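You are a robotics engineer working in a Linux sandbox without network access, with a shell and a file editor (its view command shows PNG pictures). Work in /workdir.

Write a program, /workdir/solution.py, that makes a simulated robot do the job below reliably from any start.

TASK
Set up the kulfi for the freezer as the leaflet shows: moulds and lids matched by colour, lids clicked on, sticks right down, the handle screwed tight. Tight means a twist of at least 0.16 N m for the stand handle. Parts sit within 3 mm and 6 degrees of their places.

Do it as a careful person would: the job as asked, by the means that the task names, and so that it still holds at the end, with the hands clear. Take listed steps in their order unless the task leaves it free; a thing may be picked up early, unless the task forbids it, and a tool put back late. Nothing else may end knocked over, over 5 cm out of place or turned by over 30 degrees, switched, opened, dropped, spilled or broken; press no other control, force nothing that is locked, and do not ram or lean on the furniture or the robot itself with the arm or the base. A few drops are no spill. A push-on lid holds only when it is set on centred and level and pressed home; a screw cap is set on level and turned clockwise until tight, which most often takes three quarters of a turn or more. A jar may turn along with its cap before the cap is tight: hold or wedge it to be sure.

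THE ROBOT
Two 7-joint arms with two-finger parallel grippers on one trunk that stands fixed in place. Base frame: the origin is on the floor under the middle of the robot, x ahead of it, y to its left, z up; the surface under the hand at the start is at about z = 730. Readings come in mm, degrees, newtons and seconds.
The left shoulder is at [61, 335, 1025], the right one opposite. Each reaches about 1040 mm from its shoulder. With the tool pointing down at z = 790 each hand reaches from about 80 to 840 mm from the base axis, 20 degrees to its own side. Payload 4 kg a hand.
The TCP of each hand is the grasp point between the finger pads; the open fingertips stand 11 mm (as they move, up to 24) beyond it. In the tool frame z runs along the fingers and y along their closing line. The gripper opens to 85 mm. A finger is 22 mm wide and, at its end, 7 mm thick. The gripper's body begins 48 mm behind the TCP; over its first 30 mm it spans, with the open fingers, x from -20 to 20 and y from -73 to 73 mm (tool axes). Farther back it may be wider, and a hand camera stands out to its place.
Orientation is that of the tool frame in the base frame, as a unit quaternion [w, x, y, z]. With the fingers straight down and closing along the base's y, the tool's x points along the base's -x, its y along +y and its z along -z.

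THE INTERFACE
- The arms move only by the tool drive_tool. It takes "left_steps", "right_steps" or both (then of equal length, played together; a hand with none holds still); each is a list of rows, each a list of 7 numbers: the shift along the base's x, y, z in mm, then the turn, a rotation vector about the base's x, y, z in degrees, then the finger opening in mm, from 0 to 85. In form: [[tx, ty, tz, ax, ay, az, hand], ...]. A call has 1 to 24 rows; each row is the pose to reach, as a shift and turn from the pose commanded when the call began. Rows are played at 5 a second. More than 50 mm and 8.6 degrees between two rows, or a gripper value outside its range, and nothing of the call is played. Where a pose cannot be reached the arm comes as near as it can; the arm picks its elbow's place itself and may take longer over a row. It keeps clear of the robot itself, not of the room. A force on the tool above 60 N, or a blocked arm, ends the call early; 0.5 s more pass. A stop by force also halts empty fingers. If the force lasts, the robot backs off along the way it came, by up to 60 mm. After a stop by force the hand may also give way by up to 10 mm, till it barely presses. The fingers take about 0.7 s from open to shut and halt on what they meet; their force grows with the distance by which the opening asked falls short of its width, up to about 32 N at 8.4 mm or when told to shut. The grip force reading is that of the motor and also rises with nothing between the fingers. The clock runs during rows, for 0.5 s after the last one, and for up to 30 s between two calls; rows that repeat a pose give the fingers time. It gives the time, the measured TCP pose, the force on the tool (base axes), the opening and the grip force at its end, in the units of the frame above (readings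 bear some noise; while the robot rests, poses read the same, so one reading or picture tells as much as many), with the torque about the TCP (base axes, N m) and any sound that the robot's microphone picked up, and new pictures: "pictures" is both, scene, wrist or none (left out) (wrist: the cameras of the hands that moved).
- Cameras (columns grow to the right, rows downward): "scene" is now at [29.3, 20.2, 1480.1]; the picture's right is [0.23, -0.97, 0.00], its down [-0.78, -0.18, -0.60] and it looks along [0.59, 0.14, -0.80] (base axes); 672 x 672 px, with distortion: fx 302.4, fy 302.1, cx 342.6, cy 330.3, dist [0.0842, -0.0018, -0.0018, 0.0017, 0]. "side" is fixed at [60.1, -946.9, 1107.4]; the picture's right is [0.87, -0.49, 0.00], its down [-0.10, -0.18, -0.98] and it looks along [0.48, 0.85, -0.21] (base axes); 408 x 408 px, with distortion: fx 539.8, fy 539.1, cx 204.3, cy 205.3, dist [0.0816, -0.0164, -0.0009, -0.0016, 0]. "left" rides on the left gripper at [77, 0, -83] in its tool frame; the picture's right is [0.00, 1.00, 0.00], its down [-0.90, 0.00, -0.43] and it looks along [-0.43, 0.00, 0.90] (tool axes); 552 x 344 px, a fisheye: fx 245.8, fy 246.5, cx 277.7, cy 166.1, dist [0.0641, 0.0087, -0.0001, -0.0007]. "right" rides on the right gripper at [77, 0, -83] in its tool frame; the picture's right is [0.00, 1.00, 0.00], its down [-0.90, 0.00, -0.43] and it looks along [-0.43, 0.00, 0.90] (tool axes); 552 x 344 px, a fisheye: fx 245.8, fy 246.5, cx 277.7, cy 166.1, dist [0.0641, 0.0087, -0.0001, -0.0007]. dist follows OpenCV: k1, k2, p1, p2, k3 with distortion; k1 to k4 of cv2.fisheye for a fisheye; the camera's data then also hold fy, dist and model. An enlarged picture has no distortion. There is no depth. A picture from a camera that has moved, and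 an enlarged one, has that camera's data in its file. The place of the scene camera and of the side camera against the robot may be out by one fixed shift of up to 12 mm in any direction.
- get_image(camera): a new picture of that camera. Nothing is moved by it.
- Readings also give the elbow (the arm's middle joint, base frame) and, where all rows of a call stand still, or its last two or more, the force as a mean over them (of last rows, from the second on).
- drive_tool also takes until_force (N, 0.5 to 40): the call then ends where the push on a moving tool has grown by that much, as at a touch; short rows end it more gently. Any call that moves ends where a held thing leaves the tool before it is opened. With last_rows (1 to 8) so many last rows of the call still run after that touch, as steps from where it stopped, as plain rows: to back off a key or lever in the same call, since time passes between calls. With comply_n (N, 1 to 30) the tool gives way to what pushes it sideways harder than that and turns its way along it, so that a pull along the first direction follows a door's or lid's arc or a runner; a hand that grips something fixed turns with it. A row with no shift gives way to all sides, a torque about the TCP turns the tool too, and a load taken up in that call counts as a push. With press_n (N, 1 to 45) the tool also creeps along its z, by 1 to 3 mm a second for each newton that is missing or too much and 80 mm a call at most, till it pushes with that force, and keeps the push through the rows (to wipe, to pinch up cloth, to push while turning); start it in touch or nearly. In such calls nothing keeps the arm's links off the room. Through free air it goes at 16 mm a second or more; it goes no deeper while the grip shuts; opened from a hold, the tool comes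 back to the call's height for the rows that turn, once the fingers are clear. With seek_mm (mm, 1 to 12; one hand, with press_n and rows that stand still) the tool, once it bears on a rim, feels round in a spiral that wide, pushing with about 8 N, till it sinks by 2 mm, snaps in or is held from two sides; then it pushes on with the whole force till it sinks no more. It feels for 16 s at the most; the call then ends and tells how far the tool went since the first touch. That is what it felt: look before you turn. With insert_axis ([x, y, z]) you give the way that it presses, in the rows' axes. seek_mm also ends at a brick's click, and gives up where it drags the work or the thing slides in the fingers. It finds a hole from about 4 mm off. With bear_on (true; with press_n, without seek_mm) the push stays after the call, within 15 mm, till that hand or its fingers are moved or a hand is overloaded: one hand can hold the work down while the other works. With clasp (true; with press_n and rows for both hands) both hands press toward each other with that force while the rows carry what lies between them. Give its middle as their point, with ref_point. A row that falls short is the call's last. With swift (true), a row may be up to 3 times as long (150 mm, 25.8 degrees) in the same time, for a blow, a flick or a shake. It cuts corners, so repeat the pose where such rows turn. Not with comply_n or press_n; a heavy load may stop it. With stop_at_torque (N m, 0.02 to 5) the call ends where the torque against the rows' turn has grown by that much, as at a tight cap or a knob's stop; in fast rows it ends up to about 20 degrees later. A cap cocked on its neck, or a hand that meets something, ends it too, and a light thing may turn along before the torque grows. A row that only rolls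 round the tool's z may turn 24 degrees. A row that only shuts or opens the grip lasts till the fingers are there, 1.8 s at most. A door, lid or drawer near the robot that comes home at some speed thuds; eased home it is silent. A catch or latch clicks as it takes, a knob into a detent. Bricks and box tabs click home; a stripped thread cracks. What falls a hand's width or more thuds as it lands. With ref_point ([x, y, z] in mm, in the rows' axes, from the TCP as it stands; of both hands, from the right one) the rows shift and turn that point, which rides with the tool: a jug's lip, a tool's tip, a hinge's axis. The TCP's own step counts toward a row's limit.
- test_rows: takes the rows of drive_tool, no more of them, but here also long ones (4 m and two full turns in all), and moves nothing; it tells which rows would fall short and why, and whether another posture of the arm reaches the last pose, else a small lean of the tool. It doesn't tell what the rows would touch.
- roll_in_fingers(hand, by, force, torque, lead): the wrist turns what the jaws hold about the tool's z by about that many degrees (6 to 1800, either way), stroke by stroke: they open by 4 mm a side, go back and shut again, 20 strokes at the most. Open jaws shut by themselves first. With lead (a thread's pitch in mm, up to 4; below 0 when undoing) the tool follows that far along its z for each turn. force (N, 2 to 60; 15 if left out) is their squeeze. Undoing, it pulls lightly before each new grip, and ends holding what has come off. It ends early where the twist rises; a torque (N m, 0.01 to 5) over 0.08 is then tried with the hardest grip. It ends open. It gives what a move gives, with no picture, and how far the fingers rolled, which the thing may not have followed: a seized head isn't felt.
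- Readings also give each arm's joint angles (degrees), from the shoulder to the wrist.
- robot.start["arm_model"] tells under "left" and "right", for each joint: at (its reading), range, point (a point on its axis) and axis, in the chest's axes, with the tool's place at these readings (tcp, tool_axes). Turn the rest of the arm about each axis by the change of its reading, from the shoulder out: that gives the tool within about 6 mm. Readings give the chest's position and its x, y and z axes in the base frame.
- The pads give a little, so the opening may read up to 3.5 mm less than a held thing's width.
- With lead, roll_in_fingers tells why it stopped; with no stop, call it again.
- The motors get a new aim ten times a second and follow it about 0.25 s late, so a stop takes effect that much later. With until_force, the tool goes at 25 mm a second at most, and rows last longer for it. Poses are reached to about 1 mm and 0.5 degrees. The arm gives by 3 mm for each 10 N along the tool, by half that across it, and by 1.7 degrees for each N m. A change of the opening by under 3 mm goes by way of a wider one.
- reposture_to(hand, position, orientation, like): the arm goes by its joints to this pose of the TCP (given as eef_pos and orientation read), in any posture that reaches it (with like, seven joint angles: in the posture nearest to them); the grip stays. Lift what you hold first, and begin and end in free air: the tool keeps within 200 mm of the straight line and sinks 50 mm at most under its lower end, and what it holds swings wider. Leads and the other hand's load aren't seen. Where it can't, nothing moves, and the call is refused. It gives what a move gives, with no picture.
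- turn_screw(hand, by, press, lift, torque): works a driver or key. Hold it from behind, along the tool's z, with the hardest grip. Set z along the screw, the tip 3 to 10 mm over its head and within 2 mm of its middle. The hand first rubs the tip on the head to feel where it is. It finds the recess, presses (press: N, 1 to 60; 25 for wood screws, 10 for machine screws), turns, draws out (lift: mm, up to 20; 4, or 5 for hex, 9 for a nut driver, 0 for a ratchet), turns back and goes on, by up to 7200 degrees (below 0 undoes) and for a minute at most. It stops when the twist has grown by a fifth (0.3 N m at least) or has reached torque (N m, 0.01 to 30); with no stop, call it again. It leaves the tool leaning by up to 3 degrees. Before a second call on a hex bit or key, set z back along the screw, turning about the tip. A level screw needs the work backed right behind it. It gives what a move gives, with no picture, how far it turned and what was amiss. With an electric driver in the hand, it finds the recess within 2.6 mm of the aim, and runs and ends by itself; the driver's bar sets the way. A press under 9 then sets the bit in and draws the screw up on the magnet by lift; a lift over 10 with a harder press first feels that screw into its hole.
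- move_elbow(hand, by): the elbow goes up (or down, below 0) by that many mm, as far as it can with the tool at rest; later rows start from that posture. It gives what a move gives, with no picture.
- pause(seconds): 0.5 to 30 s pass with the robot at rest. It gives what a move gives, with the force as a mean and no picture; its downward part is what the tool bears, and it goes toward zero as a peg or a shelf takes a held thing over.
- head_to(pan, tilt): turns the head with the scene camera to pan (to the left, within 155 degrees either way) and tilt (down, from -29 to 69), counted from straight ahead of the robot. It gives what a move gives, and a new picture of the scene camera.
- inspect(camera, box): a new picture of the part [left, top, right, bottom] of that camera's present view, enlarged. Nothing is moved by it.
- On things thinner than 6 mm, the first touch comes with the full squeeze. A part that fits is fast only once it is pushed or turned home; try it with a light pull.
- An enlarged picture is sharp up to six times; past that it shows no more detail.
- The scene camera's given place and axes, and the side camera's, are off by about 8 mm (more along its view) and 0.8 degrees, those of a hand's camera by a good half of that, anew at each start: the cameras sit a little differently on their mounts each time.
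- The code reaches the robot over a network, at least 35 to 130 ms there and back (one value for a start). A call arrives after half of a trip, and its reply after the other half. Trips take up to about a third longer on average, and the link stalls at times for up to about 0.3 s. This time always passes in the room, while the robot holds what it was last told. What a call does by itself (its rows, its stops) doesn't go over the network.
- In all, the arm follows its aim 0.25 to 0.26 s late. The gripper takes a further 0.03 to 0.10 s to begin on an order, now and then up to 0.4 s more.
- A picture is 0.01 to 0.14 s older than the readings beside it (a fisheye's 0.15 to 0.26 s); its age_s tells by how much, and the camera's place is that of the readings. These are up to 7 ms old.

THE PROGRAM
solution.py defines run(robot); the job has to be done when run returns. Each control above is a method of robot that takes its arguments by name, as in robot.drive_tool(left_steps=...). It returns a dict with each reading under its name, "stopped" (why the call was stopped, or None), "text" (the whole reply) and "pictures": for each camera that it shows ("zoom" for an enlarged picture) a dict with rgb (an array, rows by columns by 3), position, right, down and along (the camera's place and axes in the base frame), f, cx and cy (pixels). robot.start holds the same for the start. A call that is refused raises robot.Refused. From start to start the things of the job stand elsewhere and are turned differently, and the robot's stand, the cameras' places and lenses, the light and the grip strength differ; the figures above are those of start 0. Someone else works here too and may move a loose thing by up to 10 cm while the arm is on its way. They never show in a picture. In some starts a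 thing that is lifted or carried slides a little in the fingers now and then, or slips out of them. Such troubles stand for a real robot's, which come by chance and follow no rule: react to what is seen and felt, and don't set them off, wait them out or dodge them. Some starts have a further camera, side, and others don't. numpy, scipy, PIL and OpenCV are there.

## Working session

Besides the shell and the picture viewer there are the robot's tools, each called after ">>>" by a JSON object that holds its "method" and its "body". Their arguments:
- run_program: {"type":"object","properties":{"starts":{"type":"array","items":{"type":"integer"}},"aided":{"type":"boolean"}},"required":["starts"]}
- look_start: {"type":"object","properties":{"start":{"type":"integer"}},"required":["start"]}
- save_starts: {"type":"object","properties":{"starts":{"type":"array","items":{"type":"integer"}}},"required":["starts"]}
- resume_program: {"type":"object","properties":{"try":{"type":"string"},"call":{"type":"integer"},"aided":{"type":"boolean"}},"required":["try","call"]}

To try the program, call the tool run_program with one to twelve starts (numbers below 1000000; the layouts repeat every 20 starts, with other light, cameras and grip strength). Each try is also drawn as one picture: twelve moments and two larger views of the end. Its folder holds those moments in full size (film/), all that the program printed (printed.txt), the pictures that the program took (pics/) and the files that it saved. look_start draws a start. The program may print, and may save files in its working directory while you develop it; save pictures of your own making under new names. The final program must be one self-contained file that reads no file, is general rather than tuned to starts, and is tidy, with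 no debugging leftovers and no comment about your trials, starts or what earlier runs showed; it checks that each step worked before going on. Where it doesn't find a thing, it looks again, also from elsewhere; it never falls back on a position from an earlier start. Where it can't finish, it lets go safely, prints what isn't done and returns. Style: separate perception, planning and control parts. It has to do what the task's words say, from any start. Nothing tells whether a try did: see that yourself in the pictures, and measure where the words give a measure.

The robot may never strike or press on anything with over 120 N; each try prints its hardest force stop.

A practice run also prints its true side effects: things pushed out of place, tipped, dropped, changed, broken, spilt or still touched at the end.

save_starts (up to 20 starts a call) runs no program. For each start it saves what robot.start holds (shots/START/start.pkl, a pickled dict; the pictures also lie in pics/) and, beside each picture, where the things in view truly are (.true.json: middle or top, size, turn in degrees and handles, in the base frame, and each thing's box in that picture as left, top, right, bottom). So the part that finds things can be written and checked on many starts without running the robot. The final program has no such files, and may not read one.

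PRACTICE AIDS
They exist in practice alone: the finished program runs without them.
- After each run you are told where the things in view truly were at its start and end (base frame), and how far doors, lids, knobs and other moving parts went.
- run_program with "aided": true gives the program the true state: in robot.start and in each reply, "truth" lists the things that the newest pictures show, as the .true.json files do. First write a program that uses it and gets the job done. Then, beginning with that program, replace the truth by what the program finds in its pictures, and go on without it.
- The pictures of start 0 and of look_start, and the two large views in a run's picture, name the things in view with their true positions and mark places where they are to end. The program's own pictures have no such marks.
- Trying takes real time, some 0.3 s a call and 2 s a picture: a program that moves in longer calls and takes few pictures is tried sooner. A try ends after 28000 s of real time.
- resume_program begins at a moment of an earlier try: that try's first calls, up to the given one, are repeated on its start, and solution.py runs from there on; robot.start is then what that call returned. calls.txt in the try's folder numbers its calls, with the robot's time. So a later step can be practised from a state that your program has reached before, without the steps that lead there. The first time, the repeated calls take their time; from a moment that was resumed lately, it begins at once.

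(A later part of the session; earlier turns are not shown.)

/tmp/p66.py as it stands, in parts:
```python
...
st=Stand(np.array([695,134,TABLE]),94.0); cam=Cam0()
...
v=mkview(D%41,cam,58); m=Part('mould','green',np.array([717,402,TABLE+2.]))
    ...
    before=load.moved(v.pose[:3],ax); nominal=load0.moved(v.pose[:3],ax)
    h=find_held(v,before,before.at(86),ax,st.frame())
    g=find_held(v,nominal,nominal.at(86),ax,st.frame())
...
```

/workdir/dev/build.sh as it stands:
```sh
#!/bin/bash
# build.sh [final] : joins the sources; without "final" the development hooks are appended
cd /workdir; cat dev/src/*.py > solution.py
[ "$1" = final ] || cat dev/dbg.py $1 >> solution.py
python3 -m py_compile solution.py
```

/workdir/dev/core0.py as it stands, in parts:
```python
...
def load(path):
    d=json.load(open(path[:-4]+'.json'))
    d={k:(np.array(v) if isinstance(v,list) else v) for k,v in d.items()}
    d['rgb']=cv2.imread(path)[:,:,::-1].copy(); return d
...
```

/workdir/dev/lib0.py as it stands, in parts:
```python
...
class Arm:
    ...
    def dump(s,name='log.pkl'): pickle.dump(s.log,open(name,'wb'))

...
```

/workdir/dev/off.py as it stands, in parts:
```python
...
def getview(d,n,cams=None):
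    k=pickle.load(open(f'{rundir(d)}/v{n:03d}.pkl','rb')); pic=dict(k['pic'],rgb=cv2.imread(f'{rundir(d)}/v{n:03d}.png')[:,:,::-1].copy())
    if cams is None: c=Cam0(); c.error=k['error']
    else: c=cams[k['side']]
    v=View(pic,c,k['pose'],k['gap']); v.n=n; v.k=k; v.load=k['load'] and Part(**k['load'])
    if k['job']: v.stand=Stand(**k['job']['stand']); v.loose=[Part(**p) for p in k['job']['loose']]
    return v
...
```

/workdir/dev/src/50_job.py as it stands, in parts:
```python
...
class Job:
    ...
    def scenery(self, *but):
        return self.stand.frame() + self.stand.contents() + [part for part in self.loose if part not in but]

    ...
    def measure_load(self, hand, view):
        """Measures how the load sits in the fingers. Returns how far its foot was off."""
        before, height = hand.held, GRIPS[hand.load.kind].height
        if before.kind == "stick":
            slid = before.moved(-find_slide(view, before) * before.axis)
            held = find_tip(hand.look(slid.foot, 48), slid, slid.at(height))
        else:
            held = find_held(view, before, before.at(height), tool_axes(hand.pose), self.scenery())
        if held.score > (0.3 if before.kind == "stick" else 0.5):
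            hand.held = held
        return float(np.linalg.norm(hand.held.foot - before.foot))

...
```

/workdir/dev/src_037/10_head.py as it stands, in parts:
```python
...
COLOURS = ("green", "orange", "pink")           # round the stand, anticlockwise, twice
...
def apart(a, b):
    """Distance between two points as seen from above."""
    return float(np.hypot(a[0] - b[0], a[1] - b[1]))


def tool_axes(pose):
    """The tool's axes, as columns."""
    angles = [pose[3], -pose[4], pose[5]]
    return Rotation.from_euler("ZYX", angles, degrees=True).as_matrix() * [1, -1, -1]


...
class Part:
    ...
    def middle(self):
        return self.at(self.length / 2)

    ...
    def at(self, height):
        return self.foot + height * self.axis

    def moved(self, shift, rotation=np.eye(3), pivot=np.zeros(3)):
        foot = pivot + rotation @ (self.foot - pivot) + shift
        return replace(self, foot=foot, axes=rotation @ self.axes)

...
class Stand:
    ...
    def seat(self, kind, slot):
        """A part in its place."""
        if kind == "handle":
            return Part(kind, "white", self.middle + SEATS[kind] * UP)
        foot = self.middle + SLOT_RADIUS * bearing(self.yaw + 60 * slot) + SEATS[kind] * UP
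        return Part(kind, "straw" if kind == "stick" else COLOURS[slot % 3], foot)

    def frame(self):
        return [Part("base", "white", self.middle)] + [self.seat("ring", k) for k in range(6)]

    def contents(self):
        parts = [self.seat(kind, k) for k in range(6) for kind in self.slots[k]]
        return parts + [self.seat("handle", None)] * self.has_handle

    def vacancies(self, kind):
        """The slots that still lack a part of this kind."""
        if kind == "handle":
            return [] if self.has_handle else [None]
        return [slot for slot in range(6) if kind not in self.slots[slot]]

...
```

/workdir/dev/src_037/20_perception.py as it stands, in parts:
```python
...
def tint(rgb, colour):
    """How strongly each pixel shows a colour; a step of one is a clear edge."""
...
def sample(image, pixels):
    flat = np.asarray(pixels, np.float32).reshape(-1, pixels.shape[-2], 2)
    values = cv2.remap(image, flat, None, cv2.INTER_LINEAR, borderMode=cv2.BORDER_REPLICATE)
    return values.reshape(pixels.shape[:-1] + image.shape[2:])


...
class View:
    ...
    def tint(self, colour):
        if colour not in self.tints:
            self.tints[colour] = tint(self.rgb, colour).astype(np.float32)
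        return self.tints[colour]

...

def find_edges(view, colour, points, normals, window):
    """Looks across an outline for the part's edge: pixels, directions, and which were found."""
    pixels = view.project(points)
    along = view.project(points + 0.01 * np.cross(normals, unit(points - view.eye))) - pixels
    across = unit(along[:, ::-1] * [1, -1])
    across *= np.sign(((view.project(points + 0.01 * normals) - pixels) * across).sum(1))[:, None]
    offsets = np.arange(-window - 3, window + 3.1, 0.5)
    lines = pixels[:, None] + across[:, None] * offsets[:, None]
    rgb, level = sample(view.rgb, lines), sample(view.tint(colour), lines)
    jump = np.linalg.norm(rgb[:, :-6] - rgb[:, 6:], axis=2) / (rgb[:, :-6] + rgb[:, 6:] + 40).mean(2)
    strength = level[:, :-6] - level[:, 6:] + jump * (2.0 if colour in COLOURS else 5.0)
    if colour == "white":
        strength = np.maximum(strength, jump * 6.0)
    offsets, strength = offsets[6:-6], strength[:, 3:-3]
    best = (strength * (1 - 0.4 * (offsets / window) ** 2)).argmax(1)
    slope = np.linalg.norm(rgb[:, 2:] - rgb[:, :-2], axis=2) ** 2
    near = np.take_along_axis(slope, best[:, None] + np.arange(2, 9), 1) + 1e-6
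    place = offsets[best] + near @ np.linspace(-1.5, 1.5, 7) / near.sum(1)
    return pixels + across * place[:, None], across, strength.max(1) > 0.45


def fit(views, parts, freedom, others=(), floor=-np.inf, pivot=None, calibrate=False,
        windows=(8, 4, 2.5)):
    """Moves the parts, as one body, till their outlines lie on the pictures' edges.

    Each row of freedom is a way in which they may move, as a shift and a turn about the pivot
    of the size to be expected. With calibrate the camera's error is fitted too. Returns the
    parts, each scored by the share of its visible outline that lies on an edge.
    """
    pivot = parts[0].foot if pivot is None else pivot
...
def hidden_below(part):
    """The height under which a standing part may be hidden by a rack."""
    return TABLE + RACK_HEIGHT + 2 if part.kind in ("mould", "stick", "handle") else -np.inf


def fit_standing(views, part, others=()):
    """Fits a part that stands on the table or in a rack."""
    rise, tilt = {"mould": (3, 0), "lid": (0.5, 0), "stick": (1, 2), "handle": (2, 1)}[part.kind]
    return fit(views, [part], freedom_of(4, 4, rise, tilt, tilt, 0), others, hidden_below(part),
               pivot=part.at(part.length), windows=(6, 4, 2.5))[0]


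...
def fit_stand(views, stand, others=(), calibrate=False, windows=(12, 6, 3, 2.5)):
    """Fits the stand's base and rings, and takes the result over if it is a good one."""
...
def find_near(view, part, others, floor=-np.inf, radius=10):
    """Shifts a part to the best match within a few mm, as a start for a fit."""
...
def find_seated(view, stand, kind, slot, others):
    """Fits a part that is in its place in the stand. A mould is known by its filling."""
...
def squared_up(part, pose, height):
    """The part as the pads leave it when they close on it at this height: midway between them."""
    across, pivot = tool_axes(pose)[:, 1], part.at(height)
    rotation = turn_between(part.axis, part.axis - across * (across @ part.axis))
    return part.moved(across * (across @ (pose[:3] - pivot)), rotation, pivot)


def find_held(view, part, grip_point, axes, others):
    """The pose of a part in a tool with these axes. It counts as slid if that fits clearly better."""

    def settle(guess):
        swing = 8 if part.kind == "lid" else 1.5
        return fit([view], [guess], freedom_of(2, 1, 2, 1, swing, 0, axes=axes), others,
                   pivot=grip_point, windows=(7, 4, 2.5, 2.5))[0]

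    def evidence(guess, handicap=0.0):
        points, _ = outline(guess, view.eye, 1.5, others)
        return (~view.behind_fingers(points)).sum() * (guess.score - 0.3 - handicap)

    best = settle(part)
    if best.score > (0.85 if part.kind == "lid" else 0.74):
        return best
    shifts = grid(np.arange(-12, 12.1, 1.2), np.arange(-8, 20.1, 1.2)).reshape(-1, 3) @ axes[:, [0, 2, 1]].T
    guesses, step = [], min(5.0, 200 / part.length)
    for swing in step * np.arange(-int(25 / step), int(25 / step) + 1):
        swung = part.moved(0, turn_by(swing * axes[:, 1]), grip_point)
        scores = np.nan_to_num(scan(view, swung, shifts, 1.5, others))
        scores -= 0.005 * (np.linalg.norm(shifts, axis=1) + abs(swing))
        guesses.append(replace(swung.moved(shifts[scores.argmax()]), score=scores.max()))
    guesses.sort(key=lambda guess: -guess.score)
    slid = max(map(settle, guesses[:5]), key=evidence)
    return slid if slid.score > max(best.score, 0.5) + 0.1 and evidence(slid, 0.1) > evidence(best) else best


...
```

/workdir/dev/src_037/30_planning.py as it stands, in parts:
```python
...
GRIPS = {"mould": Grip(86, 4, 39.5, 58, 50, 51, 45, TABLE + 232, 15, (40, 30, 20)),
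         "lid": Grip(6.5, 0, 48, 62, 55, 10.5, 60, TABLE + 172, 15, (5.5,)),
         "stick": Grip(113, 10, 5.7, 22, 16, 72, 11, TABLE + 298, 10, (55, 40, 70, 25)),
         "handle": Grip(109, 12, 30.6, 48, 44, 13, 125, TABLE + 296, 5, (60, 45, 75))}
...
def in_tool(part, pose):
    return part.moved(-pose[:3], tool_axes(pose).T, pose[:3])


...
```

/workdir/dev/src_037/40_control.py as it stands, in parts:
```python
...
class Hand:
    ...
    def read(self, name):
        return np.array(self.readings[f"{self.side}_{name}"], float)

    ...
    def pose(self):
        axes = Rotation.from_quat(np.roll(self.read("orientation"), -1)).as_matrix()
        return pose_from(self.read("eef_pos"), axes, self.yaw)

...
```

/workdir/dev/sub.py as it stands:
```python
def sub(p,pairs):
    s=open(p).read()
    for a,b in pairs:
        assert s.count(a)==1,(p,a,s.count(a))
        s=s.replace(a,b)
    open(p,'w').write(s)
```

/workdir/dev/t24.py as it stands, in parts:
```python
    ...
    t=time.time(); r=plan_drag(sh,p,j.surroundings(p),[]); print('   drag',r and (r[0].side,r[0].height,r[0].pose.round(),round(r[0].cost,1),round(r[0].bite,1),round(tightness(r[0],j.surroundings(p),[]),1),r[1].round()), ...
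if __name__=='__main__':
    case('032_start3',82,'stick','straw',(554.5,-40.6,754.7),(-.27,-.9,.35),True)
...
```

View /workdir/dev/v/a.png

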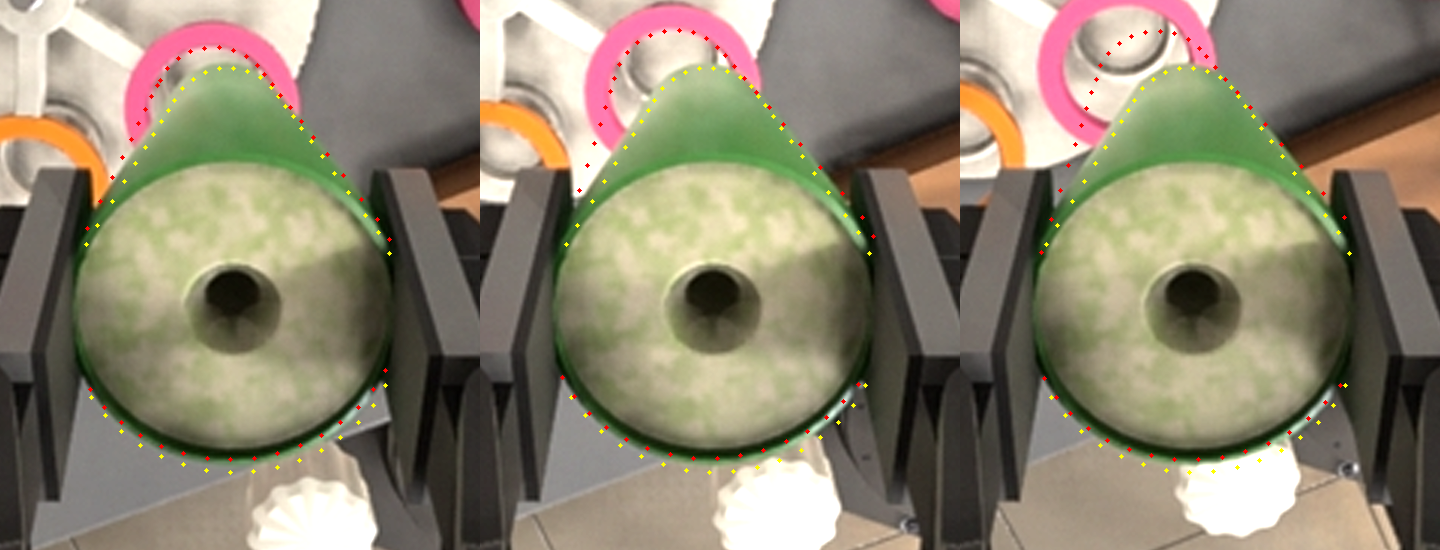

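```bash
cd /workdir; cp -r dev/src dev/src_040; cat > /tmp/reg.py <<'E'
import sys,inspect,os
from off import *
import off
from multiprocessing import Pool
src=open('/workdir/dev/src/20_perception.py').read()
a=src.index('def find_edges'); b=src.index('def fit(views')
old_src=src[a:b]
new_src=old_src.replace("    jump = np.linalg","    level = np.maximum(level, 0) if colour in COLOURS else level\n    jump = np.linalg")
def use(s): exec(s,off.__dict__)
def job(x):
    d,n=x; v=getview(d,n); ax=tool_axes(v.pose); before=v.load.moved(v.pose[:3],ax); h=GRIPS[before.kind].height
    others=v.stand.frame()+v.stand.contents()+v.loose; out=[]
    for s,sq in ((old_src,0),(old_src,1),(new_src,1)):
        use(s); g=squared_up(before,v.pose,h) if sq else before
        r=off.find_held(v,g,g.at(h),ax,others); out.append((in_tool(r,v.pose).foot,r.score))
    return d,n,before.name,v.load.foot,out
if __name__=='__main__':
    items=[]
    for d in sorted(glob.glob('/workdir/runs/03[0-35-8]_*')):
        d=os.path.basename(d)
        for f in sorted(glob.glob(f'/workdir/runs/{d}/v*.pkl')):
            k=pickle.load(open(f,'rb'))
            if k['load'] and k['job'] and k['load']['kind'] in('mould','lid') and 290<k['pic']['f']<330: items.append((d,int(f[-7:-4])))
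    print(len(items),'sightings',os.cpu_count())
    with Pool(min(6,os.cpu_count())) as p: R=p.map(job,items,4)
    pickle.dump(R,open('/tmp/reg.pk','wb'))
    for kind in('mould','lid'):
        S=[r for r in R if kind in r[2]]
        for i,name in enumerate(('old','squared','squared+clip')):
            y=np.array([abs(r[4][i][0][1]) for r in S]); s=np.array([r[4][i][1] for r in S])
            print(kind,name,len(S),'sideways mean %.2f p99 %.2f max %.2f'%(y.mean(),np.percentile(y,99),y.max()),'score mean %.3f p5 %.2f'%(s.mean(),np.percentile(s,5)))
    for r in R:
        if max(np.linalg.norm(r[4][i][0]-r[4][0][0]) for i in(1,2))>1.5: print(r[0],r[1],r[2],r[3].round(1),*['%s s%.2f'%(f.round(1),s) for f,s in r[4]])
E
OMP_NUM_THREADS=1 timeout 560 dev/py /tmp/reg.py 2>&1 | tail -30
```

```text
038_start50 42 pink lid [621.1  81.3 856. ] [621.1  81.3 856. ] s0.00 [621.1   0.  856. ] s0.00 [621.1   0.  856. ] s0.00
038_start50 44 orange lid [623.4 146.2 855.3] [623.4 146.2 855.3] s0.00 [623.4   0.  855.3] s0.00 [623.4   0.  855.3] s0.00
038_start50 46 pink lid [723.5 185.6 856.6] [723.5 185.6 856.6] s0.00 [723.5   0.  856.6] s0.00 [723.5   0.  856.6] s0.00
038_start50 48 orange lid [738.7 159.2 856.9] [738.7 159.2 856.9] s0.00 [738.7  -0.  856.9] s0.00 [738.7  -0.  856.9] s0.00
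038_start50 60 green lid [653.5  73.1 857.7] [653.5  73.1 857.7] s0.00 [653.5   0.  857.7] s0.00 [653.5   0.  857.7] s0.00
038_start50 62 green lid [669.4 223.4 858.2] [669.4 223.4 858.2] s0.00 [669.4   0.  858.2] s0.00 [669.4   0.  858.2] s0.00
038_start51 14 green mould [680.1 206.9 856.8] [680.1 206.9 856.8] s0.00 [680.1   0.  856.8] s0.00 [680.1   0.  856.8] s0.00
038_start51 17 pink mould [615.6 129.3 856.9] [615.6 129.3 856.9] s0.00 [615.6  -0.  856.9] s0.00 [615.6  -0.  856.9] s0.00
038_start51 20 orange mould [721.3 111.9 857. ] [721.3 111.9 857. ] s0.00 [721.3  -0.  857. ] s0.00 [721.3  -0.  857. ] s0.00
038_start51 23 green mould [663.7  90.2 859.3] [663.7  90.2 859.3] s0.00 [663.7   0.  859.3] s0.00 [663.7   0.  859.3] s0.00
038_start51 26 orange mould [635.3 144.9 858.7] [635.3 144.9 858.7] s0.00 [635.3  -0.  858.7] s0.00 [635.3  -0.  858.7] s0.00
038_start51 29 pink mould [747.8 195.8 859.7] [747.8 195.8 859.7] s0.00 [747.8  -0.  859.7] s0.00 [747.8  -0.  859.7] s0.00
038_start51 32 pink lid [716.1 173.4 856.2] [716.1 173.4 856.2] s0.00 [716.1  -0.  856.2] s0.00 [716.1  -0.  856.2] s0.00
038_start51 34 orange lid [608.2 191.8 858.1] [608.2 191.8 858.1] s0.00 [608.2  -0.  858.1] s0.00 [608.2  -0.  858.1] s0.00
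038_start51 36 green lid [666.3 211.3 857.3] [666.3 211.3 857.3] s0.00 [666.3  -0.  857.3] s0.00 [666.3  -0.  857.3] s0.00
038_start51 38 pink lid [618.8 159.7 857.8] [618.8 159.7 857.8] s0.00 [618.8   0.  857.8] s0.00 [618.8   0.  857.8] s0.00
038_start51 40 orange lid [741.2 153.4 858.4] [741.2 153.4 858.4] s0.00 [741.2   0.  858.4] s0.00 [741.2   0.  858.4] s0.00
038_start51 42 green lid [646.8  62.4 858.7] [646.8  62.4 858.7] s0.00 [646.8   0.  858.7] s0.00 [646.8   0.  858.7] s0.00
038_start52 14 green mould [646.6 214.1 855.3] [646.6 214.1 855.3] s0.00 [646.6  -0.  855.3] s0.00 [646.6  -0.  855.3] s0.00
038_start52 17 orange mould [702.2 122.  855.8] [702.2 122.  855.8] s0.00 [702.2   0.  855.8] s0.00 [702.2   0.  855.8] s0.00
038_start52 20 orange mould [592.4 183.5 859. ] [592.4 183.5 859. ] s0.00 [592.4  -0.  859. ] s0.00 [592.4  -0.  859. ] s0.00
038_start52 23 pink mould [712.2 202.4 858.3] [712.2 202.4 858.3] s0.00 [712.2  -0.  858.3] s0.00 [712.2  -0.  858.3] s0.00
038_start52 26 green mould [646.9  86.7 857.8] [646.9  86.7 857.8] s0.00 [646.9  -0.  857.8] s0.00 [646.9  -0.  857.8] s0.00
038_start52 29 pink mould [601.7 138.2 858.4] [601.7 138.2 858.4] s0.00 [601.7   0.  858.4] s0.00 [601.7   0.  858.4] s0.00
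038_start52 32 pink lid [584.1 138.9 860.9] [584.1 138.9 860.9] s0.00 [584.1   0.  860.9] s0.00 [584.1   0.  860.9] s0.00
038_start52 34 orange lid [693.2 137.6 861.2] [693.2 137.6 861.2] s0.00 [693.2   0.  861.2] s0.00 [693.2   0.  861.2] s0.00
038_start52 36 orange lid [590.  131.4 863.5] [590.  131.4 863.5] s0.00 [590.    0.  863.5] s0.00 [590.    0.  863.5] s0.00
038_start52 38 green lid [635.3  54.2 857.7] [635.3  54.2 857.7] s0.00 [635.3   0.  857.7] s0.00 [635.3   0.  857.7] s0.00
038_start52 40 pink lid [701.6 213.8 860. ] [701.6 213.8 860. ] s0.00 [701.6  -0.  860. ] s0.00 [701.6  -0.  860. ] s0.00
038_start52 51 green lid [633.3 182.4 859. ] [633.3 182.4 859. ] s0.00 [633.3   0.  859. ] s0.00 [633.3   0.  859. ] s0.00
```

```bash
cd /workdir; sed -i 's/before=v.load.moved(v.pose\[:3\],ax)/before=v.load/; s/return d,n,before.name,v.load.foot,out/return d,n,before.name,in_tool(v.load,v.pose).foot,out/' /tmp/reg.py; OMP_NUM_THREADS=1 timeout 570 dev/py /tmp/reg.py 2>&1 | head -28 | cut -c1-170
```

```text
252 sightings 2
mould old 155 sideways mean 0.66 p99 2.29 max 2.56 score mean 0.928 p5 0.85
mould squared 155 sideways mean 0.66 p99 2.29 max 2.56 score mean 0.927 p5 0.85
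mould squared+clip 155 sideways mean 0.65 p99 2.19 max 2.58 score mean 0.930 p5 0.87
lid old 97 sideways mean 0.38 p99 1.06 max 1.22 score mean 0.978 p5 0.91
lid squared 97 sideways mean 0.38 p99 1.06 max 1.22 score mean 0.978 p5 0.91
lid squared+clip 97 sideways mean 0.38 p99 1.06 max 1.21 score mean 0.977 p5 0.90
030_start34 18 green mould [-21.4  -0.   88.7] [-17.7  -1.8  88.2] s0.71 [-17.7  -1.8  88.2] s0.71 [-21.4   1.8  88.3] s0.87
030_start34 20 green mould [-21.    1.8  88.4] [-21.    1.8  87.9] s0.92 [-18.6  -1.   88. ] s0.72 [-21.2   1.6  88. ] s0.90
033_start6 82 green mould [-22.8  -0.   87.6] [-20.8  -0.9  87.8] s0.94 [-20.8  -0.9  87.8] s0.94 [-22.5  -0.4  87.6] s0.88
```

```bash
cd /workdir; cat > /tmp/p.py <<'E'
from sub import sub
sub('/workdir/dev/src/20_perception.py',[('''    rgb, level = sample(view.rgb, lines), sample(view.tint(colour), lines)
''','''    rgb, level = sample(view.rgb, lines), sample(view.tint(colour), lines)
    if colour in COLOURS:                       # where the opposite colour ends is no edge of this one
        level = np.maximum(level, 0)
'''),
('''    best = settle(part)
''','''    best = settle(part)
''')])
sub('/workdir/dev/src/50_job.py',[('''            held = find_held(view, before, before.at(height), tool_axes(hand.pose), self.scenery())
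''','''            guess = squared_up(before, hand.pose, height)
            held = find_held(view, guess, guess.at(height), tool_axes(hand.pose), self.scenery())
''')])
E
dev/py /tmp/p.py
sed -i 's/    h=find_held(v,before,before.at(86),ax,st.frame())/    before=squared_up(before,v.pose,86); h=find_held(v,before,before.at(86),ax,st.frame())/' /tmp/p66.py; dev/py /tmp/p66.py | grep -E "chain|pick"
cat > /tmp/reg2.py <<'E'
import os,copy
from off import *
import off
from multiprocessing import Pool
def cut(p): s=open(p).read(); return s[s.index('def find_edges'):s.index('def fit(views')]
SRC=[cut('/workdir/dev/src_040/20_perception.py'),cut('/workdir/dev/src/20_perception.py')]
def job(x):
    d,n=x; v=getview(d,n); out=[]
    for s in SRC:
        exec(s,off.__dict__); st=copy.deepcopy(v.stand); o={}
        if v.load is not None and 290<v.picture['f']<330:
            ok=off.fit_stand([v],st,[v.load]); o['stand']=(np.r_[st.middle[:2],st.yaw],float(ok))
        elif v.load is not None and v.load.kind=='stick' and st.vacancies('stick'):
            k=min(st.vacancies('stick'),key=lambda k:apart(st.seat('lid',k).foot,v.load.foot))
            m=off.find_seated(v,st,'lid',k,[v.load]); o['seated lid']=(m.foot,m.score)
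        elif v.load is None and v.gap<70 and v.loose:
            p=min(v.loose,key=lambda p:apart(p.foot,v.pose))
            if apart(p.foot,v.pose)<30 and p.tilt<10 and p.colour in COLOURS:
                oth=[q for q in v.loose if q is not p]+st.frame()+st.contents()
                m=off.fit_standing([v],off.find_near(v,p,oth,hidden_below(p),14),oth); o['pick '+p.kind]=(m.foot,m.score)
        out.append(o)
    return d,n,out
if __name__=='__main__':
    items=[]
    for d in sorted(glob.glob('/workdir/runs/03[3578]_*')):
        d=os.path.basename(d)
        items+=[(d,int(f[-7:-4])) for f in sorted(glob.glob(f'/workdir/runs/{d}/v*.pkl')) if pickle.load(open(f,'rb'))['job']]
    with Pool(2) as p: R=p.map(job,items,8)
    for key in('stand','seated lid','pick mould','pick lid'):
        S=[(d,n,o[0][key],o[1][key]) for d,n,o in R if key in o[0]]
        diff=np.array([np.linalg.norm(a[0]-b[0]) for *_,a,b in S])
        print(key,len(S),'shift mean %.2f max %.2f'%(diff.mean(),diff.max()),'score old %.3f new %.3f'%tuple(np.mean([(a[1],b[1]) for *_,a,b in S],0)))
        for (d,n,a,b),x in zip(S,diff):
            if x>1.2 or b[1]<a[1]-.12: print('  ',d,n,a,b)
E
OMP_NUM_THREADS=1 timeout 560 dev/py /tmp/reg2.py 2>&1 | head -20 | cut -c1-170
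```

```text
pick green mould(717.6,401.8,730.9 t0.0 s0.76) [716.9  400.59 863.63   5.62  14.98   0.12]
   chain foot [-20.94  -0.61  87.2 ] top [ 2.48 -0.35  2.38] tilt 15.4 s0.88
   chain foot [-20.86  -0.63  86.84] top [ 2.86 -0.34  2.09] tilt 15.6 s0.91
   chain foot [-20.52  -0.55  86.16] top [ 3.52 -0.28  1.5 ] tilt 15.8 s0.88
   chain foot [-21.94  -0.82  85.84] top [ 3.44 -0.24  1.58] tilt 16.8 s0.84
   chain foot [-23.81  -1.21  85.67] top [ 3.22 -0.3   1.93] tilt 17.9 s0.84
stand 210 shift mean 0.00 max 0.06 score old 1.000 new 1.000
seated lid 122 shift mean 0.00 max 0.01 score old 0.955 new 0.955
pick mould 95 shift mean 0.03 max 1.83 score old 0.727 new 0.728
   033_start13 13 (array([727.51, 394.69, 730.53]), np.float64(0.6904761904761905)) (array([726.63, 394.66, 728.92]), np.float64(0.7142857142857143))
pick lid 60 shift mean 0.00 max 0.01 score old 0.915 new 0.915
```

```bash
cd /workdir; dev/py sim1.py 2>&1 | tail -2; dev/build.sh final; awk 'length>110' solution.py | wc -l; diff dev/final_040.py solution.py; grep -c -i -E "truth|pickle|imwrite|_log\(" solution.py; cp solution.py dev/final_041.py
```

```text
Done. The handle is tightened to 0.50 N m.
258 1982
0
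376a377,378
>     if colour in COLOURS:                       # where the opposite colour ends is no edge of this one
>         level = np.maximum(level, 0)
1745c1747,1748
<             held = find_held(view, before, before.at(height), tool_axes(hand.pose), self.scenery())
---
>             guess = squared_up(before, hand.pose, height)
>             held = find_held(view, guess, guess.at(height), tool_axes(hand.pose), self.scenery())
0
```

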